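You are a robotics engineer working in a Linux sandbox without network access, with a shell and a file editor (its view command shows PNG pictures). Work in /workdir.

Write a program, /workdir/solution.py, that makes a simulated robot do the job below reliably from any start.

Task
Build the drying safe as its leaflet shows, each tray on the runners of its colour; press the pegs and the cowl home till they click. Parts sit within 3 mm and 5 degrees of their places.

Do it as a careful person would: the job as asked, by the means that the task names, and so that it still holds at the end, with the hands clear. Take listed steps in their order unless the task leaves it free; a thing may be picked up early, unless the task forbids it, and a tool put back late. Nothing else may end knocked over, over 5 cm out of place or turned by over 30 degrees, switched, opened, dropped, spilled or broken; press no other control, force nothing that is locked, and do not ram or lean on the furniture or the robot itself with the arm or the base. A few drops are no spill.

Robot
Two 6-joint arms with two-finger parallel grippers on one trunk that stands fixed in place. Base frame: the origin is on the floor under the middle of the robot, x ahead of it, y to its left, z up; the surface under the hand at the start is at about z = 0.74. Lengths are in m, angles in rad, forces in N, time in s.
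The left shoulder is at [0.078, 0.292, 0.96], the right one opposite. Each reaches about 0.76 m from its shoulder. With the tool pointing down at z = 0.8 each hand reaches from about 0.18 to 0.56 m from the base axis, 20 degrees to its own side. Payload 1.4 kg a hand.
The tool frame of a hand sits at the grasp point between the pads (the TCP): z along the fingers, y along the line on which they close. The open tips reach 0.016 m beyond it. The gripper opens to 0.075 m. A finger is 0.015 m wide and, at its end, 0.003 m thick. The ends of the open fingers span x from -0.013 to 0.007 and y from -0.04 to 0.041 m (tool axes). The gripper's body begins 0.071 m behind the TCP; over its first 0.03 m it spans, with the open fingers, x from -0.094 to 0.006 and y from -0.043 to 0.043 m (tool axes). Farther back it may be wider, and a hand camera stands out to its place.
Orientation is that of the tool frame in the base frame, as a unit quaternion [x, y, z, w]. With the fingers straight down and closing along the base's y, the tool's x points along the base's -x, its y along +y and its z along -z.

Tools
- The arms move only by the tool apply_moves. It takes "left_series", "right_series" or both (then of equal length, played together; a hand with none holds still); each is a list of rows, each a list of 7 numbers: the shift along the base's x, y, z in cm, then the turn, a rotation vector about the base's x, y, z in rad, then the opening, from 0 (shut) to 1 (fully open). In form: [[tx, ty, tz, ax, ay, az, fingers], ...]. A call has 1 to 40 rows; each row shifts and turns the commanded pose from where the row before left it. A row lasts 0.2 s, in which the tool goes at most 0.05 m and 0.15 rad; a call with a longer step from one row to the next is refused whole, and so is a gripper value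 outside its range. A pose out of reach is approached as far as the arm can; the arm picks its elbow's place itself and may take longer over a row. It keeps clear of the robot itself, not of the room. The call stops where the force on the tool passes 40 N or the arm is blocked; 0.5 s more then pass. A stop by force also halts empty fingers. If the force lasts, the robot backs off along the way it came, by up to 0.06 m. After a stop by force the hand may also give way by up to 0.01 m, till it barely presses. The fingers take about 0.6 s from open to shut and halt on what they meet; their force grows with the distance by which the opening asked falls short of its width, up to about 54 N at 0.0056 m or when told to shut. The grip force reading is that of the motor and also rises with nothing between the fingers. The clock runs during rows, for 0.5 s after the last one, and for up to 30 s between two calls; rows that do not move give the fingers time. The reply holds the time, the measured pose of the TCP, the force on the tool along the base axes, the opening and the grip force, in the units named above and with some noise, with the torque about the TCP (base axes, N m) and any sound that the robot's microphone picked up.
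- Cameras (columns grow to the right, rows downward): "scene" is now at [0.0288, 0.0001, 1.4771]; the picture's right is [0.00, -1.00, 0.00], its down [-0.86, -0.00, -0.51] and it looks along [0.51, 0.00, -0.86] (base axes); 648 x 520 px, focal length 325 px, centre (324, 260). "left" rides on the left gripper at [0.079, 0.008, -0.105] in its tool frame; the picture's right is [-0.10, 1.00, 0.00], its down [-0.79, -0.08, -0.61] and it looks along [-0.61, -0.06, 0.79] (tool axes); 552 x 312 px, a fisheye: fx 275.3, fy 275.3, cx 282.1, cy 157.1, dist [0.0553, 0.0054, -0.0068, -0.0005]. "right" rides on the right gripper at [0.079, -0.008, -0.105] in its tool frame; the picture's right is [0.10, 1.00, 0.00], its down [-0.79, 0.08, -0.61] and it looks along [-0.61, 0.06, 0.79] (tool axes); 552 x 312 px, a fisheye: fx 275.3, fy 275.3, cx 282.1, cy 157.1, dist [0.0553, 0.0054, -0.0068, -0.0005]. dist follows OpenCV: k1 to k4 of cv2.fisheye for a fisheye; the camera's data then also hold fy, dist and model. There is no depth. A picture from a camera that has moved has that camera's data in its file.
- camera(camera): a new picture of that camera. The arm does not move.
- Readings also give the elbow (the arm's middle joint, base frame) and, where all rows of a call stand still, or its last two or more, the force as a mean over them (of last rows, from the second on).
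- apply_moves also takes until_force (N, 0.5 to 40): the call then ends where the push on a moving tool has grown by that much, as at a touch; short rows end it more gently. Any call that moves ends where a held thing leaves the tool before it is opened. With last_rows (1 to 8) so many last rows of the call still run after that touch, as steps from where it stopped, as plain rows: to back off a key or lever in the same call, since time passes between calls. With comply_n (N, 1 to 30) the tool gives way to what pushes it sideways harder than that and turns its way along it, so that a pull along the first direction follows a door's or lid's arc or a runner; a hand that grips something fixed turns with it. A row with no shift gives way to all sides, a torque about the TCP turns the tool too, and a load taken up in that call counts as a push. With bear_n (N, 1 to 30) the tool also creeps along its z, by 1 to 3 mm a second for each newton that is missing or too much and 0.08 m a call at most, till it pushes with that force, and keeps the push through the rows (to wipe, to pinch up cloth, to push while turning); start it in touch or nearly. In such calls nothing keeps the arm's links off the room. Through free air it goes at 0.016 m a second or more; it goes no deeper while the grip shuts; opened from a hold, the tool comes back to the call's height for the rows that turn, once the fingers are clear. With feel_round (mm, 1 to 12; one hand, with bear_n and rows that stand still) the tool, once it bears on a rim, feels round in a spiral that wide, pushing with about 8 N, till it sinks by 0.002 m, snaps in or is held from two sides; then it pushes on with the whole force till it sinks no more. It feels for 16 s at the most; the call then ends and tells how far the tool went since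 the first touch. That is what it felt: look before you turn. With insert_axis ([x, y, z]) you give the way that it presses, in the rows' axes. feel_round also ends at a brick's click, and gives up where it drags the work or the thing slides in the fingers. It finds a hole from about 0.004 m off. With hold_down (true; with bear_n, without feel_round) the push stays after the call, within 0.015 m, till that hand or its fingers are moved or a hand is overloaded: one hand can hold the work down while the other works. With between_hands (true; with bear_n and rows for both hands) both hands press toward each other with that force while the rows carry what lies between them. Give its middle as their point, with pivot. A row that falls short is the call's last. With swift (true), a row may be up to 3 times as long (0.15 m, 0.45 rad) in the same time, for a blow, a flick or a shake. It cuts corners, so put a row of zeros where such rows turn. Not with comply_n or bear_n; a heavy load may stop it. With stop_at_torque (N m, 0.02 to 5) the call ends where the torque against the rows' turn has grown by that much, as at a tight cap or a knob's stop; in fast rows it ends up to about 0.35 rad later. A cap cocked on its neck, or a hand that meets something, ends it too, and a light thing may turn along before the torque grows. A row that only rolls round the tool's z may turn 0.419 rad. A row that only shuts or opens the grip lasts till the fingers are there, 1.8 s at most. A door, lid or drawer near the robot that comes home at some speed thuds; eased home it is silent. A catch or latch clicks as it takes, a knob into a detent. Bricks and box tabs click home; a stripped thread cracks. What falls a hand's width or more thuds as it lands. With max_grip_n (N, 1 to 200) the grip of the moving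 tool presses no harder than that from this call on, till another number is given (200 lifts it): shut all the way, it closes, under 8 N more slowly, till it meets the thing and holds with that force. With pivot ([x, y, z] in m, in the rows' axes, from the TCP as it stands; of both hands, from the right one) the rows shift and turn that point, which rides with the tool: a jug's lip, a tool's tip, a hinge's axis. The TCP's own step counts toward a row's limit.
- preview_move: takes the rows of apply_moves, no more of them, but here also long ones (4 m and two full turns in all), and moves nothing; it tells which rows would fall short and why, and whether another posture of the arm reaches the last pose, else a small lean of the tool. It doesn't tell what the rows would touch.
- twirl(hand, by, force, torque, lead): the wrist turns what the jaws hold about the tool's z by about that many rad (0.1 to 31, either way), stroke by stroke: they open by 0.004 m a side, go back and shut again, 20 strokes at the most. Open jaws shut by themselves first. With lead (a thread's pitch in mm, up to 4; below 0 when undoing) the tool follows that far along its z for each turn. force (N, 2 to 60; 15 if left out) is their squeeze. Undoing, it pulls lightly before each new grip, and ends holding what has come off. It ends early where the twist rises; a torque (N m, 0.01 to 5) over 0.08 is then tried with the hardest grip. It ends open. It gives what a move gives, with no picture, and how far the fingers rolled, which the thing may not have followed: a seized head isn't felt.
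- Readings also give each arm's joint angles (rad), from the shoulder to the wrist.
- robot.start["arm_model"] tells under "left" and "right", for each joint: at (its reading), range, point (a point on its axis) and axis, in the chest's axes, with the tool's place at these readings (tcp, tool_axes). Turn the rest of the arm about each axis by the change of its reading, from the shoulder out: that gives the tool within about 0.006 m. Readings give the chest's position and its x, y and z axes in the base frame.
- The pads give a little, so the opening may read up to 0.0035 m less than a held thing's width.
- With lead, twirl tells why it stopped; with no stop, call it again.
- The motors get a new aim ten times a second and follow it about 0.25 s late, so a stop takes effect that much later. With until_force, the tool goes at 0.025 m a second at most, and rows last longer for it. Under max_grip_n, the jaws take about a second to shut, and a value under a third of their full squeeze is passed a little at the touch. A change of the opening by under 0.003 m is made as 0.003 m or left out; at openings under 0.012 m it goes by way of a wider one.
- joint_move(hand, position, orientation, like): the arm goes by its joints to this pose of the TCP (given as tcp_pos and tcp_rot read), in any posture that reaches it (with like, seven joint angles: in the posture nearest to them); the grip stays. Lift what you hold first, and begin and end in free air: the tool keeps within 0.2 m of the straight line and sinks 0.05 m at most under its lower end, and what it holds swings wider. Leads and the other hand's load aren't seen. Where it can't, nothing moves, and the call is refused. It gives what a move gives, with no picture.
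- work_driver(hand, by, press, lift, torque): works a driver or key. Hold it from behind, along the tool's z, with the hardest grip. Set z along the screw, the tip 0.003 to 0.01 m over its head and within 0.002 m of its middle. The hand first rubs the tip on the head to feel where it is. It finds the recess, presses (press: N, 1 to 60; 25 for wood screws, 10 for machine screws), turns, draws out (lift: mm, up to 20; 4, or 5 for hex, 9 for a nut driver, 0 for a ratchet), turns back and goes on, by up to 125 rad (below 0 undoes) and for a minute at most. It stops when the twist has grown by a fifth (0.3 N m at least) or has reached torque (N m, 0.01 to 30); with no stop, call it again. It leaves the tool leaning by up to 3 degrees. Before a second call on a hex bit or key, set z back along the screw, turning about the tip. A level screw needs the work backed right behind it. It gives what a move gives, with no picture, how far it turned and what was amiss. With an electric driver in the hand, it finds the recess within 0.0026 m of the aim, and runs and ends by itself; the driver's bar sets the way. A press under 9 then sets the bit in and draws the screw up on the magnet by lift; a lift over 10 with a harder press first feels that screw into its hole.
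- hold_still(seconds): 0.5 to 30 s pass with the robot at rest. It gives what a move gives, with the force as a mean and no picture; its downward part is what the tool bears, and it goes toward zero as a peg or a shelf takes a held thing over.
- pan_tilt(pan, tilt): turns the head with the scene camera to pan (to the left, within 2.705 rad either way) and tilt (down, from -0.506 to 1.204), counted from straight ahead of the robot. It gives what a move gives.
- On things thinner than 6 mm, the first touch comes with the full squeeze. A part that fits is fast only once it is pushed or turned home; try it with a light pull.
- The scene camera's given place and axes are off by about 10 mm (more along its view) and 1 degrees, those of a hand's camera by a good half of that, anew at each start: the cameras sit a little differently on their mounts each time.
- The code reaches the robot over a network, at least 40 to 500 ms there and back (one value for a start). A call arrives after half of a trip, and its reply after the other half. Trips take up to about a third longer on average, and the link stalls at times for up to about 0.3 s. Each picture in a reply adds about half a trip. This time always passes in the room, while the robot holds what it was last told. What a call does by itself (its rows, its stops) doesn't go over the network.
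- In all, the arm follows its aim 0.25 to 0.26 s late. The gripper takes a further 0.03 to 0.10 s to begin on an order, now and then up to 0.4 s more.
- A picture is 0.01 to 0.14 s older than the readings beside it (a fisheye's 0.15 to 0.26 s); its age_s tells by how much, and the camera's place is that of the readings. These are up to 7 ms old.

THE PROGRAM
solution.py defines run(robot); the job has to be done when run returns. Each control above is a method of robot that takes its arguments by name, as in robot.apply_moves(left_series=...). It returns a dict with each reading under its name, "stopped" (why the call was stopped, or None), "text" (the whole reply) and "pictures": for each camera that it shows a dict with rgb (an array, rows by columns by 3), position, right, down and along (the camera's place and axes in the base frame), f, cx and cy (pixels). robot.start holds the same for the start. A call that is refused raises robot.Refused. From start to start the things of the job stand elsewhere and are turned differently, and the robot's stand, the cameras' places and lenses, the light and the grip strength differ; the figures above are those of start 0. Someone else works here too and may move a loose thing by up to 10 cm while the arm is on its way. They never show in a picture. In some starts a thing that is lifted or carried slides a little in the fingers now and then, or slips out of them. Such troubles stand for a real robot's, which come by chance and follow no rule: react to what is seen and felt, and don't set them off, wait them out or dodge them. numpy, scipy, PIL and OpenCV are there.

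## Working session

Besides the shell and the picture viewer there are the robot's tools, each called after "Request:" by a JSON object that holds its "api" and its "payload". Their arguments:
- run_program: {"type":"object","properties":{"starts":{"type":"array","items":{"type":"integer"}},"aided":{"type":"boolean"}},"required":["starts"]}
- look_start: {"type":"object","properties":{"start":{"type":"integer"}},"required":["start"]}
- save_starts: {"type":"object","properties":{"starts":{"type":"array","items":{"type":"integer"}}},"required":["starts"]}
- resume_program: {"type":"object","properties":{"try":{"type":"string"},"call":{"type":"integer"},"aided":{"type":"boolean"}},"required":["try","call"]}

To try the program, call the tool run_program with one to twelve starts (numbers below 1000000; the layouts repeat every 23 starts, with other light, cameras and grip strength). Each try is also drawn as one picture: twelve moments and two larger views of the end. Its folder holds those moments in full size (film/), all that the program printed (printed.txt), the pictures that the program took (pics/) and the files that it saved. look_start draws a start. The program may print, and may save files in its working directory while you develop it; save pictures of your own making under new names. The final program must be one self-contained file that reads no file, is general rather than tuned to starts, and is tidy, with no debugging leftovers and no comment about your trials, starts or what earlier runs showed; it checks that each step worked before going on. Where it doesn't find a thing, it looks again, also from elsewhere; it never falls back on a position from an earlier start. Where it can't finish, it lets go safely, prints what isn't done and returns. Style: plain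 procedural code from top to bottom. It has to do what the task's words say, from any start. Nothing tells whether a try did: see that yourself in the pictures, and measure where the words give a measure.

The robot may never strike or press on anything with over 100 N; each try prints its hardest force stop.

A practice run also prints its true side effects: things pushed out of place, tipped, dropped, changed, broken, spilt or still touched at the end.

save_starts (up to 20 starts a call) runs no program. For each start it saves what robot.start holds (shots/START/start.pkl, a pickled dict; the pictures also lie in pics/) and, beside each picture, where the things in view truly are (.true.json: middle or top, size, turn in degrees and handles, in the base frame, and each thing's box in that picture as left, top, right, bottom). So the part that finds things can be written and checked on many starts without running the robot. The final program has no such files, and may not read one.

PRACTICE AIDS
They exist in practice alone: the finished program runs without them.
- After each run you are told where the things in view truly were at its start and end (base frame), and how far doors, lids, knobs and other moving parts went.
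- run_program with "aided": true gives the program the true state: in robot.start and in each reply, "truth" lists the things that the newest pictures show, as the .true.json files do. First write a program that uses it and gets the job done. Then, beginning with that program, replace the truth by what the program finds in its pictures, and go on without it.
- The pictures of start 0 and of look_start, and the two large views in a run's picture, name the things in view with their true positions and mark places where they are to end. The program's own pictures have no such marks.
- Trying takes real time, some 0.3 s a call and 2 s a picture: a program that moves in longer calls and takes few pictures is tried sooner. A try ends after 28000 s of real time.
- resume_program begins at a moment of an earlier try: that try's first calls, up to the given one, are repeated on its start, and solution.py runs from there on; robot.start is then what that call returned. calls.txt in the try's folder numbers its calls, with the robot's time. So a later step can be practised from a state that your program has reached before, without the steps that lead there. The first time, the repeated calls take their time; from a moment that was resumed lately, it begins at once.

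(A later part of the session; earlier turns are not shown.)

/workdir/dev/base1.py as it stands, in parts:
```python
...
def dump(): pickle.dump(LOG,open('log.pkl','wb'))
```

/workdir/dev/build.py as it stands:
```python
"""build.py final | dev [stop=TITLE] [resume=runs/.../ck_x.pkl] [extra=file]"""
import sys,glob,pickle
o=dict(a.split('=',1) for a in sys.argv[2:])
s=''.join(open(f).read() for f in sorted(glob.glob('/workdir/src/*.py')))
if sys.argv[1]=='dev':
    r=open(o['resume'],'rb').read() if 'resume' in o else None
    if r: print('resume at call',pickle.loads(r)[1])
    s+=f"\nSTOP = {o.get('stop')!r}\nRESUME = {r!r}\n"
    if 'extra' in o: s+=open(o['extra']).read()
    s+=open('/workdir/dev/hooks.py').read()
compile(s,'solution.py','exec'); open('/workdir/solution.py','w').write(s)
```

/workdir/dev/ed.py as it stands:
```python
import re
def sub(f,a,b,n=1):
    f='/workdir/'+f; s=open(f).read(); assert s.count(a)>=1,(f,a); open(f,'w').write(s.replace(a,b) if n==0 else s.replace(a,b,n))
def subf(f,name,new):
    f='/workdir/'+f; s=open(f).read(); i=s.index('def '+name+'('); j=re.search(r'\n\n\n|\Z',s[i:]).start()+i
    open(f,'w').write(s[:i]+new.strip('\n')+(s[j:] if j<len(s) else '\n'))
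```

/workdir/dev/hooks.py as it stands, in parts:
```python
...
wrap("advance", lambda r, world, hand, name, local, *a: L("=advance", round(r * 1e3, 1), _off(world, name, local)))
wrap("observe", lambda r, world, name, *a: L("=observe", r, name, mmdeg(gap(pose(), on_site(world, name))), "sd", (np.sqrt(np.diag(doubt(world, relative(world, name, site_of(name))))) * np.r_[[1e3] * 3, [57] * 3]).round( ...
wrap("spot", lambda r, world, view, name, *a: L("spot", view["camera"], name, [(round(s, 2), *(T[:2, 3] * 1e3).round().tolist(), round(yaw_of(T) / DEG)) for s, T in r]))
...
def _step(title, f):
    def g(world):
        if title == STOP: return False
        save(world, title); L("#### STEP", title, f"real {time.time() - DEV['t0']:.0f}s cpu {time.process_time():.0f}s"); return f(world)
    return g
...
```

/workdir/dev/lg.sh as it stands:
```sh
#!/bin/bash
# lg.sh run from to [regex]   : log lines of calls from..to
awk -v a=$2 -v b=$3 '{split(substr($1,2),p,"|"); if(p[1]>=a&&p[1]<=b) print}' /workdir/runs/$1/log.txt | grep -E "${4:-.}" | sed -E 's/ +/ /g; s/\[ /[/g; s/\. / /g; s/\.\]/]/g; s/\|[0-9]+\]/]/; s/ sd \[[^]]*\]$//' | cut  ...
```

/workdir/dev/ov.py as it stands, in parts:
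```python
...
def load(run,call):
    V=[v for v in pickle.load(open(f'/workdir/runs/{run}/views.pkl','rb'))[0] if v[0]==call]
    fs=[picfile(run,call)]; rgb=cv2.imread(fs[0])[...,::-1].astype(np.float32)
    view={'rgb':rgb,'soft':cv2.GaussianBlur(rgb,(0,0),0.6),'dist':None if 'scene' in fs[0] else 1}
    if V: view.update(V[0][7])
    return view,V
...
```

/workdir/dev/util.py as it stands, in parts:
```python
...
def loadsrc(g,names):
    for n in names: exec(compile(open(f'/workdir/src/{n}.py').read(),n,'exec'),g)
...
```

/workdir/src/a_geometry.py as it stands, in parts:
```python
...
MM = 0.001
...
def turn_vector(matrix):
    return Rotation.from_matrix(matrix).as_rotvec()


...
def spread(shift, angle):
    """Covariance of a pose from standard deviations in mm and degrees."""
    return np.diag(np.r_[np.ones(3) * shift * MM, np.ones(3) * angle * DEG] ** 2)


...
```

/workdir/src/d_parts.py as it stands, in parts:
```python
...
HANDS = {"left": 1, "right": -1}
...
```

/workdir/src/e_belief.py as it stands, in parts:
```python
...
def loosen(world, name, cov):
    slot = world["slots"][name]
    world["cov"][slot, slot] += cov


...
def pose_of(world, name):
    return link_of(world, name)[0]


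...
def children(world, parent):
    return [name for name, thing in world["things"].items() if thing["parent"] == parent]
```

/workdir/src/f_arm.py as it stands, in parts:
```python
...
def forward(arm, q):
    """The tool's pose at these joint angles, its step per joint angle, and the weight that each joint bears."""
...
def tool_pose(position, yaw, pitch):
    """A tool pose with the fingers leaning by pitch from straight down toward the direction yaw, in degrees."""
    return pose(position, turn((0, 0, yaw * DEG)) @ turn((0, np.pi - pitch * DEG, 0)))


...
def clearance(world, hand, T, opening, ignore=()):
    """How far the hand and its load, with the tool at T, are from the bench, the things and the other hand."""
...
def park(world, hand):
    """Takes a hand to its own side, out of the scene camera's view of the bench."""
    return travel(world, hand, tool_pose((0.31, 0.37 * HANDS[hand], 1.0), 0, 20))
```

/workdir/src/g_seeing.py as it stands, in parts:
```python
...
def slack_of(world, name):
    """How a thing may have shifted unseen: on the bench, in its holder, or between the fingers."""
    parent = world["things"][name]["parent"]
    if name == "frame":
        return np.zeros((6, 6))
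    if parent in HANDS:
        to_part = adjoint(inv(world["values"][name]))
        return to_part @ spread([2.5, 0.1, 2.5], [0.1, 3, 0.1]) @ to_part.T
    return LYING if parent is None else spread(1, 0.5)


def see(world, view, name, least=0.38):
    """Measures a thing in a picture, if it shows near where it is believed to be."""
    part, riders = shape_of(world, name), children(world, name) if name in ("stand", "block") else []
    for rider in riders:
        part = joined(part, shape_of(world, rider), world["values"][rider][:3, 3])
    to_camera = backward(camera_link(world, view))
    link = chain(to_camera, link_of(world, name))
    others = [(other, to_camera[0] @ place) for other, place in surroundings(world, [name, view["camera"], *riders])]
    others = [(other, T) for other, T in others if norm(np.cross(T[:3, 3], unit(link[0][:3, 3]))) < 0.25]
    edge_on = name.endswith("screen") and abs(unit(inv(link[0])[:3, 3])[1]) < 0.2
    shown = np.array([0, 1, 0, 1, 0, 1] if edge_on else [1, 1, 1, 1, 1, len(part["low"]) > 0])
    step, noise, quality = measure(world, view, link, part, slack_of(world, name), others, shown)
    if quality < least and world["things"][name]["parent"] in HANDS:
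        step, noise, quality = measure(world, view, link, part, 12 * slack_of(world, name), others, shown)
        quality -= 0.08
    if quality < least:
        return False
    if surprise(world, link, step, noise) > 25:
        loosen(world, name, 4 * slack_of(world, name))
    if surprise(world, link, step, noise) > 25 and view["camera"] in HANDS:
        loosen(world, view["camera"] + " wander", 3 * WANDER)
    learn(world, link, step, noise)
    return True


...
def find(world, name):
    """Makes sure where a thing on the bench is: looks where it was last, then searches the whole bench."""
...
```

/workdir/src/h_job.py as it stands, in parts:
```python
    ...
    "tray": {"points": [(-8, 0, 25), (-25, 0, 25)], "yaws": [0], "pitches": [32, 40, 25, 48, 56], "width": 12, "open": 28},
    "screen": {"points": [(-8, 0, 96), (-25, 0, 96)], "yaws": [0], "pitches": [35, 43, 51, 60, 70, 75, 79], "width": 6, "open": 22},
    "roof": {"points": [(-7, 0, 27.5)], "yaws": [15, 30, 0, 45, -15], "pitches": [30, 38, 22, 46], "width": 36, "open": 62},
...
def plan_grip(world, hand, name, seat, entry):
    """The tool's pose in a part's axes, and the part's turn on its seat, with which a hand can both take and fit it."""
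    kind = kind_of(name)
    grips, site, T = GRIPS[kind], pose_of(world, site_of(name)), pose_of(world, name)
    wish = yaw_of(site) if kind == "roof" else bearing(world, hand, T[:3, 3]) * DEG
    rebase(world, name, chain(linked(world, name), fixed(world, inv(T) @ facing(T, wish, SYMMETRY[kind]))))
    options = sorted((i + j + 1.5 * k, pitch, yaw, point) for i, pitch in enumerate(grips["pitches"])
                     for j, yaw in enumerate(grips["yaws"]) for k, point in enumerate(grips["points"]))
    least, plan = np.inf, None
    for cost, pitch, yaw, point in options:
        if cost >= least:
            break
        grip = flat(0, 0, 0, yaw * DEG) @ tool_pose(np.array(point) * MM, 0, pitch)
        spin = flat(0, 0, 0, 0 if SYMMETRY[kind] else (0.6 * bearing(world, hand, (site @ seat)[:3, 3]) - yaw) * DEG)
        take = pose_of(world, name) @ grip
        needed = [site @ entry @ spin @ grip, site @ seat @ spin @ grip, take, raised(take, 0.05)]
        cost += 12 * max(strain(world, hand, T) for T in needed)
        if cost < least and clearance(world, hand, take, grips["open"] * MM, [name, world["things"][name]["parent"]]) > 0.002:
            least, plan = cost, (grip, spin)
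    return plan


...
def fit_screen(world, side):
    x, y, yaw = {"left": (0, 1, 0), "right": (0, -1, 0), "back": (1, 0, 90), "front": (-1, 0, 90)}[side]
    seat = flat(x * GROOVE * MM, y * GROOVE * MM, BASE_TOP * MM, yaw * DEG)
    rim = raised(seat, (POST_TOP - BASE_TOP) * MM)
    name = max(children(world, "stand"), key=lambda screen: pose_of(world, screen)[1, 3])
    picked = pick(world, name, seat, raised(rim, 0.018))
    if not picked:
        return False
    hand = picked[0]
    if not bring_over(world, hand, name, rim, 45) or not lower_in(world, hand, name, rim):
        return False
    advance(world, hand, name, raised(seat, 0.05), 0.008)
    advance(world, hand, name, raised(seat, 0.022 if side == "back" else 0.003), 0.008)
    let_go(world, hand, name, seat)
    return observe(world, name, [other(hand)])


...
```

```bash
cd /workdir/dev; cat > sm.py <<'EOF'
"""sm.py RUN... : one line per step"""
import sys,re,glob
for run in [r for a in sys.argv[1:] for r in sorted(glob.glob(f'/workdir/runs/{a}*'))]:
    print('==',run.split('/')[-1]); steps=[]
    for l in open(run+'/log.txt'):
        c=int(l[1:l.index('|')]) if l.startswith('[') else 0; b=l[l.find(']')+1:].strip()
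        if b.startswith('#### STEP'): steps.append([b[10:b.index(' real')],c,[]])
        elif steps: steps[-1][2].append(b)
    for (t,c,B),e in zip(steps,[s[1] for s in steps[1:]]+[c]):
        n=lambda p:sum(bool(re.search(p,b)) for b in B)
        o=[f'{t:12s} {c:3d}+{e-c:<3d}']
        m=[re.search(r"'pitch', (\d+)",b) for b in B if b.startswith('plan')]; o.append('p'+'/'.join(x[1] if x else 'None' for x in m))
        for k,p,base in (('take','^take',1),('al','^align',1),('alF','^=align False',0),('no','^see . .* NO',0),('STOP','STOPPED',0),('travF','travel FAILED',0),('watchF','watch FAILED',0),('spot','^spot',7*(t=='survey'))):
            if n(p)>base: o.append(f'{k}{n(p)}')
        chi=[int(x[1]) for b in B for x in [re.search(r'OK q\S+ chi(\d+)',b)] if x]
        if chi and max(chi)>40: o.append(f'chi{max(chi)}')
        P=[b.split()[2] for b in B if b.startswith('push')]
        if P: o.append('push'+P[-1])
        T=[b[5:].replace("'",'')[1:-1][:60] for b in B if b.startswith('TEXT')]
        T=[x for x in T if x not in ('heard: snap',)]
        if T: o.append(str(T))
        ob=[b for b in B if b.startswith('=observe')]
        if ob: o.append(re.sub(r'\s+',' ',ob[-1][ob[-1].index('['):ob[-1].index(']')+1]))
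        print(' '.join(o))
EOF
python sm.py 018
```

```text
== 018_start3
survey         1+25  p spot8
root tray     26+36  p40 [ 0.9 -0. 24. -0.3 0. -0.1]
leaf tray     62+38  p40 [ 0.1 -1.1 54. 0.1 0.2 0.2]
flower tray  100+40  p40/40 take2 no1 spot1 [ 0.3 -0. 84.2 -0. 0. 0.1]
left screen  140+44  p43 [ 0.2 65.8 13.9 -0.5 0.1 0.3]
right screen 184+36  p35 [ -0.2 -66.4 13.7 -0.3 0. -0.1]
back screen  220+10  pNone/None/None/None/None
== 018_start4
survey         1+25  p spot8
root tray     26+34  p40 [ 1.1 -0.8 24.3 0.5 -0.5 0.1]
leaf tray     60+44  p40/40 take2 no2 spot2 [ 0.7 -0.1 53.8 -0.5 -0.1 -0.2]
flower tray  104+44  p40 [ 0.5 -0.7 84.2 -0.3 0. -0.1]
left screen  148+33  p43 [-0.1 65.5 13.8 -0.6 0.1 0.1]
right screen 181+42  p35 [ -0.1 -66.8 13.7 0. 0.3 -0.5]
back screen  223+10  pNone/None/None/None/None
== 018_start5
survey         1+25  p spot8
root tray     26+41  p32 [-0.2 0.1 23.7 -0.1 0. -0.2]
leaf tray     67+33  p32 chi218 [-0.8 1.1 54.7 0.4 0.6 0. ]
flower tray  100+36  p40 [ 0.4 -0.8 84.2 -0.2 0. 0.1]
left screen  136+47  p43 [ 0.2 65.3 13.9 -0. 0. 0.3]
right screen 183+44  p35 chi192 [ 0.3 -66.2 13.9 -0.1 0.1 -0.1]
back screen  227+42  p70 [66.5 0.2 13.9 0.1 0. 90. ]
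front screen 269+47  p35 [-65.5 0.2 13.8 -0.3 -0.3 90.1]
roof         316+28  p30 [ 0.8 0.1 113.9 0. -0. -0.1]
back peg     344+33  p42 push15 [ 67.2 67.3 -12.3 -0.1 -0.2 -16.8]
front peg    377+31  p42 push15 [-68.3 -68.1 -12.4 -0.1 0.1 -27.9]
cowl         408+46  p42 chi99 push25 [ 0.4 -0.2 24.3 -0.1 -0. -22.2]
== 018_start6
survey         1+25  p spot8
root tray     26+37  p40 [ 0.7 0.1 24.2 -0.3 0.1 -0.2]
leaf tray     63+46  p40 chi646 [ 0.4 0.6 54. -0.1 0.1 0.1]
flower tray  109+38  p40 [ 0.6 0.8 84.2 0.2 0.1 0.1]
left screen  147+58  p43 al2 alF1 chi117 [-0.5 65.1 14. -0.6 0.1 0.4]
right screen 205+63  p35 al2 alF1 chi55 [ -0.1 -65.6 13.9 -0.1 0.2 -0.3]
back screen  268+36  p75 [66.2 0.4 13.7 -0.4 -0.3 89.8]
front screen 304+43  p35 no1 chi61 [-65.4 1.2 13.6 -0.8 0.2 88.9]
roof         347+32  p30 [ 0.5 0.1 114.2 -0.1 -0. 0. ]
back peg     379+33  p42 push19 [ 67.9 66.8 -12.1 -0.1 0.1 -17. ]
front peg    412+45  p42 push15 [-67.8 -67.5 -12.1 0. -0.2 -27.8]
cowl         457+56  p42 push27 [ 0.3 -0.3 24.2 0.1 -0. -22.3]
```

```bash
cd /workdir; dev/lg.sh 018_start3 100 112 "see|spot|take|find"; echo; grep -B3 -A2 -E "chi(218|192|99) " runs/018_start5/log.txt | sed -E 's/ +/ /g; s/ sd .*//' | cut -c1-130; echo;  grep -B3 -A2 -E "chi(646|117) " runs/018_start6/log.txt | sed -E 's/ +/ /g; s/ sd .*//' | cut -c1-130; dev/lg.sh 018_start6 490 513 "push|TEXT|adv|=obs"
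```

```text
[100] see l frame OK q0.69 chi0 [0.3 -0 0.1 -0 -0 0 ]
[100] see l leaf tray OK q0.50 chi2 [-0.6 -1.1 0.4 0.1 0.2 0.2]
[100] find flower tray
[102] see l flower tray OK q0.79 chi3 [-2 3.6 -0.7 -0.3 -0.2 5.5]
[102] =find True
[102] take left flower tray
[105] see l flower tray NO q0.16 chi188 [7.6 16.1 2.7 0.7 0.4 -1.3]
[105] spot left flower tray [(0.7, 373.0, 142.0, 5), (0.52, 403.0, 145.0, -85), (0.48, 343.0, 139.0, 5)]
[105] see l flower tray OK q0.74 chi0 [1.1 -2 -0 0.1 0 -1.2]
[106] =take False
[106] find flower tray
[108] see l flower tray OK q0.76 chi2 [1.2 0.5 -0.2 -0.2 -0 0.1]
[108] =find True
[108] take left flower tray
[110] see l flower tray OK q0.83 chi1 [-0 -1.1 0.3 -0.1 0 -0 ]
[112] see l flower tray OK q0.76 chi0 [0 0.1 -0.1 0 -0 0 ]

[69|106] take left leaf tray
[69|106] set_grip left 0.028
[71|110] move l [387. 264. 816.] by [ 38.8 6.9 -12.6] err [-1.2 1.3 -1.2 -0. 0.3 -0. ] F [ 0. -1.4 0.4] op28.1
[72|110] see l leaf tray OK q0.74 chi218 [-15. 0.3 0.2 0.3 -0. 0.1]
[73|112] move l [372. 265. 792.] by [-13.8 -0. -22.1] err [ 2.2 0.2 1.5 -0.2 -0. -0.1] F [0.3 0.6 0.9] op28.1
[74|114] move l [372. 265. 792.] by [-2.2 -0.2 -1.5] err [ 0.1 0.3 0.1 -0.2 -0. -0.1] F [-0.1 -0.3 1. ] op28.1
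--
[200|302] see l 2. screen OK q0.65 chi4 [ 0.1 -0.9 0.6 -0.7 -0. -0.3]
[200|302] =observe True 2. screen [ -1.9 -67.4 132.4 -0.2 0.4 0. ]
[201|302] see r frame OK q0.58 chi5 [ 0.9 -1.6 -0.1 -0.4 0.1 0.2]
[201|302] see r 2. screen OK q0.56 chi192 [ 0. -0.2 0. -0.9 0. -0.6]
[201|302] =observe True 2. screen [ -8.8 -67. 137.3 -0.7 1.5 -0.6]
[201|302] =bring_over True
--
[448|707] let_go left cowl
[448|707] set_grip left 0.049
[450|710] move l [519. -54. 950.] by [-0. 0.3 35. ] err [-0.3 0.2 1.8 -0.1 -0.2 -0. ] F [ 1.1 0.7 -0.5] op48.8
[451|710] see r roof OK q0.63 chi99 [-1.2 0.6 -0.5 0.1 -0. -0. ]
[451|710] see r cowl OK q0.60 chi1 [ 0.6 -0.5 0.8 -0.2 -0.4 0. ]
[452|710] see l roof OK q0.64 chi1 [-0.1 -0. 0.5 -0.1 -0. 0.1]

[76|125] =take True
[77|134] move l [370. -50. 852.] by [ 3.8 -381.2 53.4] err [-2.1 0.5 -0.7 -0.2 0.4 -0. ] F [-0.6 0. 0. ] op11.0
[78|134] see l frame OK q0.59 chi1 [-0.3 -0.8 0.6 -0.1 -0.1 -0.3]
[78|134] see l leaf tray OK q0.62 chi646 [ 0.2 -0. -3.8 0.1 0.6 -0. ]
[78|134] =observe True leaf tray [-158.3 0.3 79.1 -0. 3.6 0.1]
[79|136] move l [369. -50. 836.] by [ 1.2 -0.4 -15.4] err [-0.4 -0.8 -0.6 -0.2 0.6 -0.3] F [ 0.2 -0.2 -0.1] op11.0
--
[165|278] see l 1. screen OK q0.59 chi9 [ 0.1 0.5 0.4 1. 0.2 -1. ]
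[165|278] =observe True 1. screen [ -0.9 64.6 129.7 -0. 0.7 -0.4]
[166|278] see r frame OK q0.52 chi9 [-0. -0.9 -0.2 0.4 0.1 -0.3]
[166|278] see r 1. screen OK q0.52 chi117 [ 0. -0.4 0. 1.2 0. -1. ]
[166|278] =observe True 1. screen [ 6.3 65.7 135.4 0.6 1.7 -0.9]
[166|278] =bring_over True
[492] =observe True cowl [-1.3 -0.2 35.7 0.2 0.2 -22.4]
[497] =observe True cowl [-0.8 0.5 37.1 0.2 0.1 -22.1]
[498] =advance 0.7 [0.4 -1.7 0.8 -0.1 -0 -0.2]
[500] =observe True cowl [0.4 -0.9 28.7 -0.1 0.1 -22.5]
[501] =advance 2.3 [1 -1.3 2 -0.3 -0.1 -0 ]
[502] push True 11 F [3.2 -3 0.8] tcp [526.2 -55.4 907.2] pitch 42.8 op40.5
[503] push True 15 F [-1.6 -0.1 -1.3] tcp [525.7 -54.5 905.6] pitch 42.4 op40.5
[504] push True 19 F [-0.1 -0.5 -0.4] tcp [526.5 -54.3 907 ] pitch 42.7 op40.5
[505] push True 22 F [-0.6 0.8 -0.4] tcp [526.4 -54 905.6] pitch 42.7 op40.5
[506] push True 25 F [-3.2 2.2 -0.6] tcp [525.7 -54.2 904.7] pitch 42.7 op40.5
[507] TEXT ['heard: snap']
[507] push True 27 F [0.2 0.7 -1.3] tcp [526.1 -53.8 903.7] pitch 42.6 op40.5
[511] =observe True cowl [0.3 -0.3 24.2 0.1 -0 -22.3]
```

```bash
cd /workdir
grep -E "push|TEXT" runs/017_start2/log.txt | tail -8 | cut -c1-120
cd dev; python - <<'EOF'
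from ed import *
sub('src/h_job.py','''"screen": {"points": [(-8, 0, 96), (-25, 0, 96)], "yaws": [0], "pitches": [35, 43, 51, 60, 70, 75, 79], "width": 6, "open": 22},''',
'''"screen": {"points": [(-8, 0, 96), (0, 0, 96), (-20, 0, 96)], "yaws": [0], "pitches": [35, 43, 51, 60, 70, 75, 79, 83], "width": 6, "open": 22},''')
sub('src/h_job.py','''        if cost < least and clearance(world, hand, take, grips["open"] * MM, [name, world["things"][name]["parent"]]) > 0.002:
            least, plan = cost, (grip, spin)
''','''        if cost < least:
            room = clearance(world, hand, take, grips["open"] * MM, [name, world["things"][name]["parent"]])
            cost += max(0, 6 - room / MM)
            if cost < least and room > -2 * MM:
                least, plan = cost, (grip, spin)
''')
sub('src/h_job.py','''    name = max(children(world, "stand"), key=lambda screen: pose_of(world, screen)[1, 3])
''','''    row = sorted(children(world, "stand"), key=lambda screen: -pose_of(world, screen)[1, 3])
    # The back screen needs the hand nearly level, so its neighbours in the stand are taken first.
    name = row[1 if side == "right" else 0]
''')
sub('src/g_seeing.py','spread([2.5, 0.1, 2.5], [0.1, 3, 0.1])','spread([2.5, 0.2, 2.5], [0.4, 3, 0.4])')
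sub('src/g_seeing.py','loosen(world, name, 4 * slack_of(world, name))','loosen(world, name, 4 * slack_of(world, name) * np.outer(shown, shown))')
EOF
cd ..; python dev/build.py dev
```

```text
[530|837]      push True 11 F [-1.8  1.5 -1. ] tcp [525.3 -48.8 904.3] pitch 42.3 op40.0
[531|842]      push True 15 F [ 0.4  0.3 -0.8] tcp [524.9 -48.3 904.5] pitch 42.3 op40.0
[532|847]      push True 19 F [ 0.   0.1 -0.7] tcp [524.4 -49.1 904.5] pitch 42.5 op40.0
[533|853]      push True 22 F [-0.5  1.1  0.7] tcp [524.  -49.3 905.6] pitch 42.4 op40.0
[534|858]      TEXT ['heard: snap']
[534|858]      push True 25 F [ 5.2 -2.6  0. ] tcp [524.2 -49.6 903.7] pitch 42.3 op40.3
```

Request:
{"api": "run_program", "payload": {"starts": [3,4,7,13,18,20]}}

```text
start 3: the program ran to its end; ended at 765 s after 466 calls; force stops 0; side effects: none; picture: runs/019_start3/film.png
truly, at the start (base frame, m): mesh screen middle [0.561, -0.213, 0.799], turned -8.0 degrees; mesh screen middle [0.555, -0.249, 0.799], turned -8.0 degrees; mesh screen middle [0.55, -0.284, 0.799], turned -8.0 degrees; mesh screen middle [0.545, -0.32, 0.799], turned -8.0 degrees; root drying tray middle [0.551, 0.146, 0.751], turned -115.0 degrees; leaf drying tray middle [0.346, 0.312, 0.751], turned -96.0 degrees; flower drying tray middle [0.336, 0.067, 0.751], turned -84.0 degrees; safe roof middle [0.37, -0.238, 0.757], turned -96.0 degrees; roof peg middle [0.465, 0.326, 0.76], turned -89.0 degrees; roof peg middle [0.466, 0.278, 0.76], turned -89.0 degrees; vent cowl middle [0.695, 0.27, 0.755], turned -71.0 degrees; peg block middle [0.465, 0.302, 0.751], turned -89.0 degrees; top board middle [0.537, -0.62, 0.76], turned 0.0 degrees; screen stand middle [0.553, -0.266,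 0.758], turned -98.0 degrees; hopper lid middle [0.412, 0.515, 0.749], turned -90.0 degrees; corrugated card middle [0.537, -0.706, 0.756], turned 0.0 degrees
truly, at the end (base frame, m): mesh screen middle [0.527, -0.116, 0.803], turned 0.0 degrees; mesh screen middle [0.461, -0.05, 0.803], turned 90.0 degrees; root drying tray middle [0.528, -0.05, 0.775], turned -90.0 degrees; leaf drying tray middle [0.527, -0.05, 0.805], turned -90.0 degrees; flower drying tray middle [0.528, -0.049, 0.835], turned -90.0 degrees; safe roof middle [0.527, -0.051, 0.871], turned -90.0 degrees; roof peg middle [0.46, -0.118, 0.86], turned -120.0 degrees; roof peg middle [0.595, 0.017, 0.86], turned -100.0 degrees; vent cowl middle [0.527, -0.051, 0.893], turned -91.0 degrees; hopper lid middle [0.412, 0.515, 0.749], turned -90.0 degrees; peg block middle [0.465, 0.302, 0.751], turned -88.0 degrees; mill crank middle [0.347, 0.613, 0.753], turned -82.0 degrees; screen stand middle [0.553, -0.267, 0.758], turned -98.0 degrees; spacer ring middle [0.512, 0.505, 0.744], turned -90.0 degrees; ring burr middle [0.462, 0.595, 0.748], turned -90.0 degrees; burr spindle middle [0.572, 0.585, 0.794], turned -90.0 degrees

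start 4: the program ran to its end; ended at 824 s after 474 calls; force stops 0; side effects: none; picture: runs/019_start4/film.png
truly, at the start (base frame, m): mesh screen middle [0.554, -0.227, 0.799], turned -13.0 degrees; mesh screen middle [0.546, -0.262, 0.799], turned -13.0 degrees; mesh screen middle [0.538, -0.297, 0.799], turned -13.0 degrees; mesh screen middle [0.529, -0.332, 0.799], turned -13.0 degrees; root drying tray middle [0.501, 0.134, 0.751], turned -86.0 degrees; leaf drying tray middle [0.354, 0.299, 0.751], turned -100.0 degrees; flower drying tray middle [0.358, 0.128, 0.751], turned -86.0 degrees; safe roof middle [0.361, -0.275, 0.757], turned -81.0 degrees; roof peg middle [0.472, 0.334, 0.76], turned -58.0 degrees; roof peg middle [0.498, 0.293, 0.76], turned -58.0 degrees; vent cowl middle [0.663, 0.225, 0.755], turned -123.0 degrees; hopper lid middle [0.412, 0.515, 0.749], turned -90.0 degrees; mill crank middle [0.346, 0.613, 0.753], turned -82.0 degrees; ring burr middle [0.462, 0.595, 0.748], turned -90.0 degrees; spacer ring middle [0.512, 0.505, 0.744], turned -90.0 degrees; peg block middle [0.485, 0.314, 0.751], turned -58.0 degrees
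truly, at the end (base frame, m): mesh screen middle [0.527, -0.116, 0.803], turned 0.0 degrees; mesh screen middle [0.461, -0.049, 0.804], turned 90.0 degrees; root drying tray middle [0.526, -0.049, 0.775], turned -90.0 degrees; leaf drying tray middle [0.528, -0.05, 0.805], turned -90.0 degrees; flower drying tray middle [0.528, -0.05, 0.835], turned -90.0 degrees; safe roof middle [0.526, -0.049, 0.871], turned -90.0 degrees; roof peg middle [0.595, 0.018, 0.86], turned -79.0 degrees; roof peg middle [0.46, -0.118, 0.86], turned -74.0 degrees; vent cowl middle [0.526, -0.049, 0.893], turned -137.0 degrees; hopper lid middle [0.412, 0.515, 0.749], turned -90.0 degrees; peg block middle [0.484, 0.313, 0.751], turned -57.0 degrees; screen stand middle [0.542, -0.28, 0.758], turned -104.0 degrees; mill crank middle [0.346, 0.613, 0.753], turned -82.0 degrees; spacer ring middle [0.512, 0.505, 0.744], turned -90.0 degrees; ring burr middle [0.462, 0.595, 0.748], turned -90.0 degrees; burr spindle middle [0.572, 0.585, 0.794], turned -90.0 degrees

start 7: the program ran to its end; ended at 808 s after 453 calls; force stops 0; side effects: none; picture: runs/019_start7/film.png
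truly, at the start (base frame, m): mesh screen middle [0.573, -0.27, 0.799], turned -25.0 degrees; mesh screen middle [0.558, -0.303, 0.799], turned -25.0 degrees; mesh screen middle [0.543, -0.335, 0.799], turned -25.0 degrees; mesh screen middle [0.528, -0.368, 0.799], turned -25.0 degrees; root drying tray middle [0.544, 0.128, 0.751], turned -103.0 degrees; leaf drying tray middle [0.363, 0.335, 0.751], turned -91.0 degrees; flower drying tray middle [0.388, 0.191, 0.751], turned -86.0 degrees; safe roof middle [0.369, -0.264, 0.757], turned -94.0 degrees; roof peg middle [0.513, 0.295, 0.76], turned -100.0 degrees; roof peg middle [0.504, 0.248, 0.76], turned -100.0 degrees; vent cowl middle [0.639, 0.266, 0.755], turned -66.0 degrees; hopper lid middle [0.412, 0.515, 0.749], turned -90.0 degrees; mill crank middle [0.347, 0.613, 0.753], turned -82.0 degrees; ring burr middle [0.462, 0.595, 0.748], turned -90.0 degrees; spacer ring middle [0.512, 0.505, 0.744], turned -90.0 degrees; screen stand middle [0.55, -0.319, 0.758], turned -115.0 degrees
truly, at the end (base frame, m): mesh screen middle [0.527, -0.116, 0.804], turned 0.0 degrees; mesh screen middle [0.461, -0.051, 0.804], turned 90.0 degrees; root drying tray middle [0.527, -0.049, 0.775], turned -90.0 degrees; leaf drying tray middle [0.528, -0.05, 0.805], turned -90.0 degrees; safe roof middle [0.528, -0.051, 0.871], turned -90.0 degrees; roof peg middle [0.46, -0.118, 0.86], turned -131.0 degrees; roof peg middle [0.595, 0.017, 0.86], turned -112.0 degrees; vent cowl middle [0.528, -0.05, 0.894], turned -86.0 degrees; drying safe leaflet middle [0.742, -0.001, 0.873], turned -90.0 degrees; screen stand middle [0.55, -0.32, 0.758], turned -115.0 degrees; peg block middle [0.508, 0.27, 0.751], turned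 -100.0 degrees
Not done: cowl

start 13: the program ran to its end; ended at 760 s after 443 calls; force stops 0; side effects: none; picture: runs/019_start13/film.png
truly, at the start (base frame, m): mesh screen middle [0.581, -0.228, 0.799], turned -32.0 degrees; mesh screen middle [0.562, -0.258, 0.799], turned -32.0 degrees; mesh screen middle [0.543, -0.289, 0.799], turned -32.0 degrees; mesh screen middle [0.525, -0.32, 0.799], turned -32.0 degrees; root drying tray middle [0.548, 0.133, 0.751], turned -88.0 degrees; leaf drying tray middle [0.369, 0.284, 0.751], turned -88.0 degrees; flower drying tray middle [0.354, 0.119, 0.751], turned -77.0 degrees; safe roof middle [0.356, -0.235, 0.757], turned -87.0 degrees; roof peg middle [0.469, 0.301, 0.76], turned -73.0 degrees; roof peg middle [0.483, 0.255, 0.76], turned -73.0 degrees; vent cowl middle [0.684, 0.167, 0.755], turned -75.0 degrees; peg block middle [0.476, 0.278, 0.751], turned -73.0 degrees; top board middle [0.537, -0.62, 0.76], turned 0.0 degrees; screen stand middle [0.553, -0.274, 0.758], turned -122.0 degrees; corrugated card middle [0.537, -0.706, 0.756], turned 0.0 degrees
truly, at the end (base frame, m): mesh screen middle [0.527, -0.116, 0.803], turned 0.0 degrees; mesh screen middle [0.46, -0.05, 0.803], turned 90.0 degrees; root drying tray middle [0.528, -0.05, 0.775], turned -90.0 degrees; leaf drying tray middle [0.527, -0.05, 0.805], turned -90.0 degrees; flower drying tray middle [0.528, -0.05, 0.835], turned -90.0 degrees; safe roof middle [0.527, -0.05, 0.871], turned -90.0 degrees; roof peg middle [0.595, 0.017, 0.86], turned -91.0 degrees; roof peg middle [0.46, -0.117, 0.86], turned -98.0 degrees; vent cowl middle [0.527, -0.05, 0.893], turned -86.0 degrees; hopper lid middle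 [0.412, 0.515, 0.749], turned -90.0 degrees; peg block middle [0.476, 0.278, 0.751], turned -74.0 degrees; mill crank middle [0.346, 0.613, 0.753], turned -82.0 degrees; spacer ring middle [0.512, 0.505, 0.744], turned -90.0 degrees; screen stand middle [0.552, -0.274, 0.758], turned -121.0 degrees; ring burr middle [0.462, 0.595, 0.748], turned -90.0 degrees; burr spindle middle [0.572, 0.585, 0.794], turned -90.0 degrees

start 18: the program ran to its end; ended at 195 s after 113 calls; force stops 0; side effects: none; picture: runs/019_start18/film.png
truly, at the start (base frame, m): mesh screen middle [0.53, -0.265, 0.799], turned 36.0 degrees; mesh screen middle [0.551, -0.294, 0.799], turned 36.0 degrees; mesh screen middle [0.572, -0.323, 0.799], turned 36.0 degrees; mesh screen middle [0.593, -0.352, 0.799], turned 36.0 degrees; root drying tray middle [0.517, 0.142, 0.751], turned -92.0 degrees; leaf drying tray middle [0.351, 0.31, 0.751], turned -114.0 degrees; flower drying tray middle [0.327, 0.107, 0.751], turned -93.0 degrees; safe roof middle [0.362, -0.286, 0.757], turned -103.0 degrees; roof peg middle [0.488, 0.288, 0.76], turned -111.0 degrees; roof peg middle [0.471, 0.243, 0.76], turned -111.0 degrees; vent cowl middle [0.572, 0.287, 0.755], turned -69.0 degrees; hopper lid middle [0.412, 0.515, 0.749], turned -90.0 degrees; mill crank middle [0.347, 0.613, 0.753], turned -82.0 degrees; ring burr middle [0.462, 0.595, 0.748], turned -90.0 degrees; spacer ring middle [0.512, 0.505, 0.744], turned -90.0 degrees; peg block middle [0.479, 0.266, 0.751], turned -111.0 degrees
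truly, at the end (base frame, m): mesh screen middle [0.53, -0.265, 0.799], turned 36.0 degrees; mesh screen middle [0.551, -0.294, 0.799], turned 36.0 degrees; mesh screen middle [0.572, -0.323, 0.799], turned 36.0 degrees; mesh screen middle [0.593, -0.352, 0.799], turned 36.0 degrees; root drying tray middle [0.528, -0.051, 0.775], turned -90.0 degrees; leaf drying tray middle [0.528, -0.051, 0.805], turned -90.0 degrees; flower drying tray middle [0.327, 0.107, 0.751], turned -93.0 degrees; safe roof middle [0.362, -0.286, 0.757], turned -103.0 degrees; roof peg middle [0.488, 0.288, 0.76], turned -111.0 degrees; roof peg middle [0.471, 0.243, 0.76], turned -111.0 degrees; vent cowl middle [0.572, 0.287, 0.755], turned -69.0 degrees; peg block middle [0.479, 0.266, 0.751], turned -111.0 degrees; screen stand middle [0.562, -0.309, 0.758], turned -54.0 degrees; top board middle [0.537, -0.62, 0.76], turned 0.0 degrees; hopper lid middle [0.412, 0.515, 0.749], turned -90.0 degrees; spacer ring middle [0.512, 0.505, 0.744], turned -90.0 degrees
Not done: flower tray

start 20: the program ran to its end; ended at 879 s after 453 calls; force stops 0; side effects: none; picture: runs/019_start20/film.png
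truly, at the start (base frame, m): mesh screen middle [0.577, -0.248, 0.799], turned -23.0 degrees; mesh screen middle [0.563, -0.281, 0.799], turned -23.0 degrees; mesh screen middle [0.548, -0.314, 0.799], turned -23.0 degrees; mesh screen middle [0.534, -0.348, 0.799], turned -23.0 degrees; root drying tray middle [0.54, 0.151, 0.751], turned -95.0 degrees; leaf drying tray middle [0.371, 0.313, 0.751], turned -80.0 degrees; flower drying tray middle [0.361, 0.056, 0.751], turned -98.0 degrees; safe roof middle [0.356, -0.233, 0.757], turned -95.0 degrees; roof peg middle [0.503, 0.31, 0.76], turned -88.0 degrees; roof peg middle [0.505, 0.262, 0.76], turned -88.0 degrees; vent cowl middle [0.601, 0.252, 0.755], turned -89.0 degrees; hopper lid middle [0.412, 0.515, 0.749], turned -90.0 degrees; mill crank middle [0.347, 0.613, 0.753], turned -82.0 degrees; ring burr middle [0.462, 0.595, 0.748], turned -90.0 degrees; spacer ring middle [0.512, 0.505, 0.744], turned -90.0 degrees; screen stand middle [0.555, -0.298, 0.758], turned -113.0 degrees
truly, at the end (base frame, m): mesh screen middle [0.526, -0.116, 0.803], turned 0.0 degrees; mesh screen middle [0.461, -0.05, 0.803], turned 90.0 degrees; root drying tray middle [0.528, -0.051, 0.775], turned -90.0 degrees; leaf drying tray middle [0.527, -0.05, 0.805], turned -90.0 degrees; flower drying tray middle [0.528, -0.05, 0.835], turned -90.0 degrees; safe roof middle [0.526, -0.049, 0.871], turned -90.0 degrees; roof peg middle [0.459, -0.118, 0.86], turned -114.0 degrees; roof peg middle [0.595, 0.017, 0.86], turned -96.0 degrees; vent cowl middle [0.526, -0.049, 0.893], turned -105.0 degrees; hopper lid middle [0.412, 0.515, 0.749], turned -90.0 degrees; peg block middle [0.504, 0.287, 0.751], turned -88.0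 degrees; spacer ring middle [0.512, 0.505, 0.744], turned -90.0 degrees; screen stand middle [0.555, -0.299, 0.758], turned -113.0 degrees; mill crank middle [0.347, 0.613, 0.753], turned -82.0 degrees; ring burr middle [0.462, 0.595, 0.748], turned -90.0 degrees; burr spindle middle [0.572, 0.585, 0.794], turned -90.0 degrees
```

```bash
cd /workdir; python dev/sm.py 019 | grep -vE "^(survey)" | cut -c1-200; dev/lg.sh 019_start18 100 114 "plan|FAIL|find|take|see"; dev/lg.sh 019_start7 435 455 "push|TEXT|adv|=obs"
```

```text
== 019_start13
root tray     26+36  p40 [ 0.5 0.3 24.2 -0.3 0.2 -0.1]
leaf tray     62+37  p40 [ 0.2 -0.2 54.1 -0.1 -0. 0.2]
flower tray   99+36  p40 [ 0.7 -0.3 84.1 -0.1 0.1 -0.1]
left screen  135+49  p43 [ 0.6 65.7 14.2 -0.5 -0.1 0.1]
right screen 184+36  p35 [ 0.2 -65.9 13.6 0.2 0.2 0. ]
back screen  220+31  p79 no1 [65.8 0.1 13.7 -0.2 -0.3 89.9]
front screen 251+43  p35 [-66.1 -0.5 13.8 -0.2 -0.2 89.8]
roof         294+34  p30 [ 1. 0.8 113.7 0. 0. 0. ]
back peg     328+40  p48 push19 [ 67.5 66.8 -11.8 -0.1 0.4 -16.8]
front peg    368+30  p42 push11 [-67.7 -68.1 -12.3 0.4 -0.1 -27.7]
cowl         398+45  p48 push25 [ 0. -0.2 24.4 0.1 0.2 -22.1]
== 019_start18
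root tray     26+38  p32 chi1235 [ 0.6 -0.6 23.8 0.3 -0. -0.3]
leaf tray     64+33  p40 [-1.6 0.2 55.6 0.5 1. 0.2]
flower tray   97+16  p40/40/40/40/40 take5 STOP5 travF5 ['"left hand out of reach, approached as far as the arm can: r', '"left hand out of reach, approached as far as the arm can: r', '"left hand out
== 019_start20
root tray     26+33  p32 [ 1.3 -0.5 23.6 -0.3 -0. -0.6]
leaf tray     59+37  p32 [-0.1 0.6 54.5 -0. 0.4 -0.1]
flower tray   96+35  p40 [ 0.8 0.4 84. -0. 0.2 0. ]
left screen  131+45  p43 [-0.3 65.4 14. -0.7 -0. 0.2]
right screen 176+32  p35 [ -0.5 -66.6 14. -0.8 0. 0.1]
back screen  208+46  p75 [66.4 0.8 13.3 -0.1 -0.1 89.9]
front screen 254+34  p35 [-65.9 -0.6 14.1 -0.4 -0.3 90. ]
roof         288+35  p30 [ -0.7 0.1 113.8 -0. -0.1 0.3]
back peg     323+42  p42 push15 [ 68.6 67.5 -12.5 -0.4 0.1 -17.2]
front peg    365+31  p42 push15 [-67. -67.7 -12.3 -0. -0. -28.3]
cowl         396+57  p42 push25 [ 0.1 -0. 24.6 -0.1 0. -22.7]
== 019_start3
root tray     26+36  p40 [ 0.7 -0. 23.9 -0. 0. -0.5]
leaf tray     62+36  p40 [ 0.2 0.4 53.9 -0.1 0. 0. ]
flower tray   98+33  p40 [ 0.7 0.8 84.1 0. 0.1 0.3]
left screen  131+32  p43 [ 0.7 65.5 14.1 -0.8 -0.1 0.2]
right screen 163+43  p35 [ 0.1 -66.1 13.7 -0.4 0.3 -0.4]
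back screen  206+44  p79 no1 [66.3 0. 13.6 0. -0. 89.8]
front screen 250+46  p35 [-65.5 -0.2 13.8 -0.3 -0.1 89.9]
roof         296+35  p30 chi873 [ -0.5 -0.1 114.2 -0. 0. -0. ]
back peg     331+45  p42 al2 push15 [ 68.5 67.8 -11.8 -0.4 0. -17.2]
front peg    376+34  p42 push19 [-66.9 -67.6 -12.3 0.2 0.1 -28. ]
cowl         410+56  p48 push25 [ 0.2 -0.2 24.4 0. -0. -22.5]
== 019_start4
root tray     26+34  p40 [-1.3 0.9 24.1 -0.3 0.4 -0.5]
leaf tray     60+34  p40 [ 0.9 0.1 53.9 -0.4 0. -0.5]
flower tray   94+36  p40 [ 0.4 0.2 84.2 -0. 0. 0.2]
left screen  130+46  p43 no1 [ 0.3 65.3 13.9 -0.8 0.2 -0.3]
right screen 176+31  p35 [ -0.2 -65.8 13.7 0. 0.2 -0.2]
back screen  207+55  p83 al2 no1 [66.5 0.3 13.3 0.1 -0.3 90.2]
front screen 262+41  p35 [-65.6 0.5 13.7 -0.1 -0.2 90. ]
roof         303+32  p30 [ -0.1 -0.1 114. -0.1 -0.1 0.2]
back peg     335+45  p42 push15 [ 68.3 67.2 -12.4 -0.1 -0.1 -17.1]
front peg    380+37  p42 push15 [-67.2 -68. -12.2 -0.2 0.4 -28. ]
cowl         417+57  p42 push22 [ 0.4 -0.2 24.4 0. -0.1 -22.4]
== 019_start7
root tray     26+38  p40 [ 0.3 0.9 24. -0.2 0.2 -0. ]
leaf tray     64+37  p40 [-0.2 -0.1 54.4 0.1 0.3 0.1]
flower tray  101+32  p40 [-0.3 -0.4 84.1 -0.1 0. 0.3]
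left screen  133+35  p43 [ 0.7 66.3 13.7 -0.4 0.1 0.2]
right screen 168+46  p35 [ -0.2 -66.6 14. -0.7 0.2 -0.4]
back screen  214+34  p79 [66.2 0.8 13.1 -0.2 -0.1 89.7]
front screen 248+35  p35 [-65.7 -0.4 14.1 -0.2 -0.3 89.9]
roof         283+34  p30 [ 0.8 0.5 113.8 -0.1 0. 0.1]
back peg     317+34  p42 push15 [ 67.6 67.2 -12.3 0.3 0. -16.7]
front peg    351+31  p42 push11 [-67.8 -68.5 -12.4 -0.1 0.1 -27.8]
cowl         382+71  p42 al2 chi88 push29 ['stopped in row 13 (left hand): the arm was blocked; the comm'] [ 0.2 -0.3 25.6 -0.2 0.1 -22.1]
[101] travel FAILED
[101] =take False
[101] find flower tray
[103] see l flower tray OK q0.75 chi1 [0.1 -0.6 0 -0.1 -0.1 -0.1]
[103] =find True
[103] plan left flower tray (array([-8., 0., 25]), 'pitch', 40, 'yaw', 0)
[103] take left flower tray
[104] travel FAILED
[104] =take False
[104] find flower tray
[106] see l flower tray OK q0.75 chi1 [0.3 -0.1 -0.1 -0.2 -0.1 -0 ]
[106] =find True
[106] plan left flower tray (array([-8., 0., 25]), 'pitch', 40, 'yaw', 0)
[106] take left flower tray
[107] travel FAILED
[107] =take False
[107] find flower tray
[109] see l flower tray OK q0.76 chi1 [0.4 0.2 0.1 -0.1 -0.1 -0 ]
[109] =find True
[109] plan left flower tray (array([-8., 0., 25]), 'pitch', 40, 'yaw', 0)
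[109] take left flower tray
[110] travel FAILED
[110] =take False
[110] find flower tray
[112] see l flower tray OK q0.76 chi0 [-0.1 -0.3 -0.1 -0.1 -0 -0 ]
[112] =find True
[112] plan left flower tray (array([-8., 0., 25]), 'pitch', 40, 'yaw', 0)
[112] take left flower tray
[113] travel FAILED
[113] =take False
[437] =observe True cowl [-0 -0.4 39.4 0 -0 -22 ]
[438] =advance 3.4 [1.3 0.8 3.5 -0 -0.3 -0.1]
[439] =advance 2.1 [0.5 -0.4 2.2 0 -0.4 -0.1]
[441] =observe True cowl [0.2 -0.5 27.1 -0 -0.3 -22.2]
[442] =advance 1.6 [1 0.4 1.5 0 -0.4 -0.1]
[443] push True 11 F [-0.3 -0.1 0 ] tcp [515.4 -43.7 903.5] pitch 46.5 op40.5
[444] push True 15 F [-0.4 0.4 0.1] tcp [515.2 -43.4 903.2] pitch 46.5 op40.5
[445] push True 19 F [2.2 -1.5 0.3] tcp [514.8 -43.7 903.5] pitch 46.5 op40.5
[446] push True 22 F [1.6 -2.2 0.4] tcp [516.3 -42.6 904.2] pitch 46.6 op40.5
[447] push True 25 F [0.3 -0.8 -1.1] tcp [516.1 -42.7 903 ] pitch 46.6 op40.5
[448] push True 27 F [1.6 -1.6 0.7] tcp [515.6 -42.6 903.9] pitch 46.7 op40.5
[449] TEXT ['stopped in row 13 (left hand): the arm was blocked; the commanded pose is now the measured one']
[449] push False 29 F [-1.8 2.4 -0.1] tcp [515.3 -44.4 902 ] pitch 47.2 op40.5
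[453] =observe True cowl [0.2 -0.3 25.6 -0.2 0.1 -22.1]
```

```bash
cd /workdir; dev/lg.sh 019_start18 98 102 | cut -c1-200; grep -m1 "out of reach" runs/019_start18/log.txt; cd dev; cat > t18.py <<'EOF'
from util import *
G=globals(); loadsrc(G,['a_geometry','c_edges','d_parts','e_belief','f_arm','g_seeing','h_job'])
np.set_printoptions(precision=3,suppress=True,linewidth=200)
V,M=pickle.load(open('/workdir/runs/019_start18/views.pkl','rb'))
for m in M[-4:]: print(m[1],m[2],m[3],m[4])
world,_=pickle.load(open('/workdir/runs/019_start18/ck_end.pkl','rb')); a=world['arms']['left']; print(a['low'],a['high'])
T=forward(a,M[-1][2])[0]; print(T)
EOF
python t18.py; grep -c . ../runs/019_start18/calls.txt; sed -n 100,103p ../runs/019_start18/calls.txt | cut -c1-300
```

```text
[98] move l [290 119 823] by [-232 174.3 -37.8] err [0.7 -0 0.3 -0.1 -0.3 0.4] F [-0.6 -0.2 -0.3] op19.2
[99] see l flower tray OK q0.75 chi3 [-8.5 5.6 -0.4 -0.4 -0.1 -3.1]
[99] =find True
[99] plan left flower tray (array([-8., 0., 25]), 'pitch', 40, 'yaw', 0)
[99] take left flower tray
[99] set_grip left 0.028
[101] TEXT ["left hand out of reach, approached as far as the arm can: row 6 (row 6: the arm would meet the robot's body; short by 0.005 m and 0.087 r
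[101] move l STOPPED [318 102 811] by [26.6 -16.8 -12.4] err [-14.7 11.3 5.3 3 5.1 -18 ] F [-1 1.2 0.1] op28.2
[101] travel FAILED
[101] =take False
[101] find flower tray
[102] move l [281 125 823] by [-21.5 11.6 6.4] err [0.8 -1.8 0.8 0.4 -0.2 -0 ] F [0 0.7 0.1] op28.2
[101|176]    TEXT ["left hand out of reach, approached as far as the arm can: row 6 (row 6: the arm would meet the robot's body; short by 0.005 m and 0.087 rad)"]
[ 0.709  0.04   2.575 -0.044  1.735  0.281] [ 0.653 -0.043  2.616  0.005  1.551  0.032] [ 0.656 -0.038  2.61   0.003  1.559  0.026] [ 0.654 -0.047  2.611  0.01   1.558  0.016]
[ 0.656 -0.038  2.61   0.003  1.559  0.026] [ 0.79   0.148  2.529 -0.113  1.989  0.626] [ 0.707  0.038  2.582 -0.05   1.723  0.26 ] [ 0.707  0.038  2.582 -0.05   1.723  0.26 ]
[ 0.707  0.038  2.582 -0.05   1.723  0.26 ] [ 0.652 -0.043  2.616  0.006  1.55   0.031] [ 0.652 -0.042  2.612  0.004  1.555  0.033] [ 0.65  -0.05   2.613  0.012  1.555  0.022]
[ 0.652 -0.042  2.612  0.004  1.555  0.033] [ 0.791  0.149  2.528 -0.113  1.989  0.628] [ 0.709  0.039  2.576 -0.04   1.73   0.271] [ 0.709  0.039  2.576 -0.04   1.73   0.271]
[-2.583 -1.536  0.035 -1.536  0.035 -2.059] [3.019 2.059 3.054 1.536 3.107 2.059]
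[[-0.767  0.055  0.639  0.318]
 [ 0.013  0.997 -0.07   0.102]
 [-0.641 -0.045 -0.766  0.811]
 [ 0.     0.     0.     1.   ]]
113
100 174.5 s apply_moves
101 176.5 s apply_moves
102 178.7 s apply_moves
103 178.9 s camera
```

```bash
cd /workdir; cat > dev/x2.py <<'EOF'

def build(world):
    import pickle
    out=[]
    for hand in HANDS:
      park(world,hand)
      arm=world['arms'][hand]; s=HANDS[hand]
      for y in (0.05,0.15,0.3,0.42) if s>0 else (0.25,):
        for z in (0.77,0.82,0.88,0.95):
          for pitch,yaw in ((10,0),(25,0),(40,0),(60,0),(80,0),(35,-35),(35,30)):
            A=forward(arm,arm['aim'])[0]; B=tool_pose((0.44,y*s,z),yaw*s,pitch)
            rows=[[*(100*(B[:3,3]-A[:3,3])),*turn_vector(B[:3,:3]@A[:3,:3].T),1]]+[[-0.6,0,0,0,0,0,1]]*39
            r=world['robot'].r.preview_move(**{hand+'_series':np.round(rows,5).tolist()})
            out.append((hand,y*s,z,pitch,yaw*s,r['text']))
    pickle.dump(out,open('prev.pkl','wb'))
EOF
python dev/build.py dev extra=dev/x2.py
```

```text
(no output)
```

Request:
{"api": "run_program", "payload": {"starts": [18]}}

```text
start 18: the program ran to its end; ended at 41 s after 143 calls; force stops 0; side effects: none; picture: runs/020_start18/film.png
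truly, at the start (base frame, m): mesh screen middle [0.53, -0.265, 0.799], turned 36.0 degrees; mesh screen middle [0.551, -0.294, 0.799], turned 36.0 degrees; mesh screen middle [0.572, -0.323, 0.799], turned 36.0 degrees; mesh screen middle [0.593, -0.352, 0.799], turned 36.0 degrees; root drying tray middle [0.517, 0.142, 0.751], turned -92.0 degrees; leaf drying tray middle [0.351, 0.31, 0.751], turned -114.0 degrees; flower drying tray middle [0.327, 0.107, 0.751], turned -93.0 degrees; safe roof middle [0.362, -0.286, 0.757], turned -103.0 degrees; roof peg middle [0.488, 0.288, 0.76], turned -111.0 degrees; roof peg middle [0.471, 0.243, 0.76], turned -111.0 degrees; vent cowl middle [0.572, 0.287, 0.755], turned -69.0 degrees; hopper lid middle [0.412, 0.515, 0.749], turned -90.0 degrees; mill crank middle [0.347, 0.613, 0.753], turned -82.0 degrees; ring burr middle [0.462, 0.595, 0.748], turned -90.0 degrees; spacer ring middle [0.512, 0.505, 0.744], turned -90.0 degrees; peg block middle [0.479, 0.266, 0.751], turned -111.0 degrees
truly, at the end (base frame, m): mesh screen middle [0.53, -0.265, 0.799], turned 36.0 degrees; mesh screen middle [0.551, -0.294, 0.799], turned 36.0 degrees; mesh screen middle [0.572, -0.323, 0.799], turned 36.0 degrees; mesh screen middle [0.593, -0.352, 0.799], turned 36.0 degrees; root drying tray middle [0.517, 0.142, 0.751], turned -92.0 degrees; leaf drying tray middle [0.351, 0.31, 0.751], turned -114.0 degrees; flower drying tray middle [0.327, 0.107, 0.751], turned -93.0 degrees; safe roof middle [0.362, -0.286, 0.757], turned -103.0 degrees; roof peg middle [0.488, 0.288, 0.76], turned -111.0 degrees; roof peg middle [0.471, 0.243, 0.76], turned -111.0 degrees; vent cowl middle [0.572, 0.287, 0.755], turned -69.0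 degrees; hopper lid middle [0.412, 0.515, 0.749], turned -90.0 degrees; peg block middle [0.479, 0.266, 0.751], turned -111.0 degrees; screen stand middle [0.562, -0.309, 0.758], turned -54.0 degrees; spacer ring middle [0.512, 0.505, 0.744], turned -90.0 degrees; mill crank middle [0.347, 0.613, 0.753], turned -82.0 degrees
```

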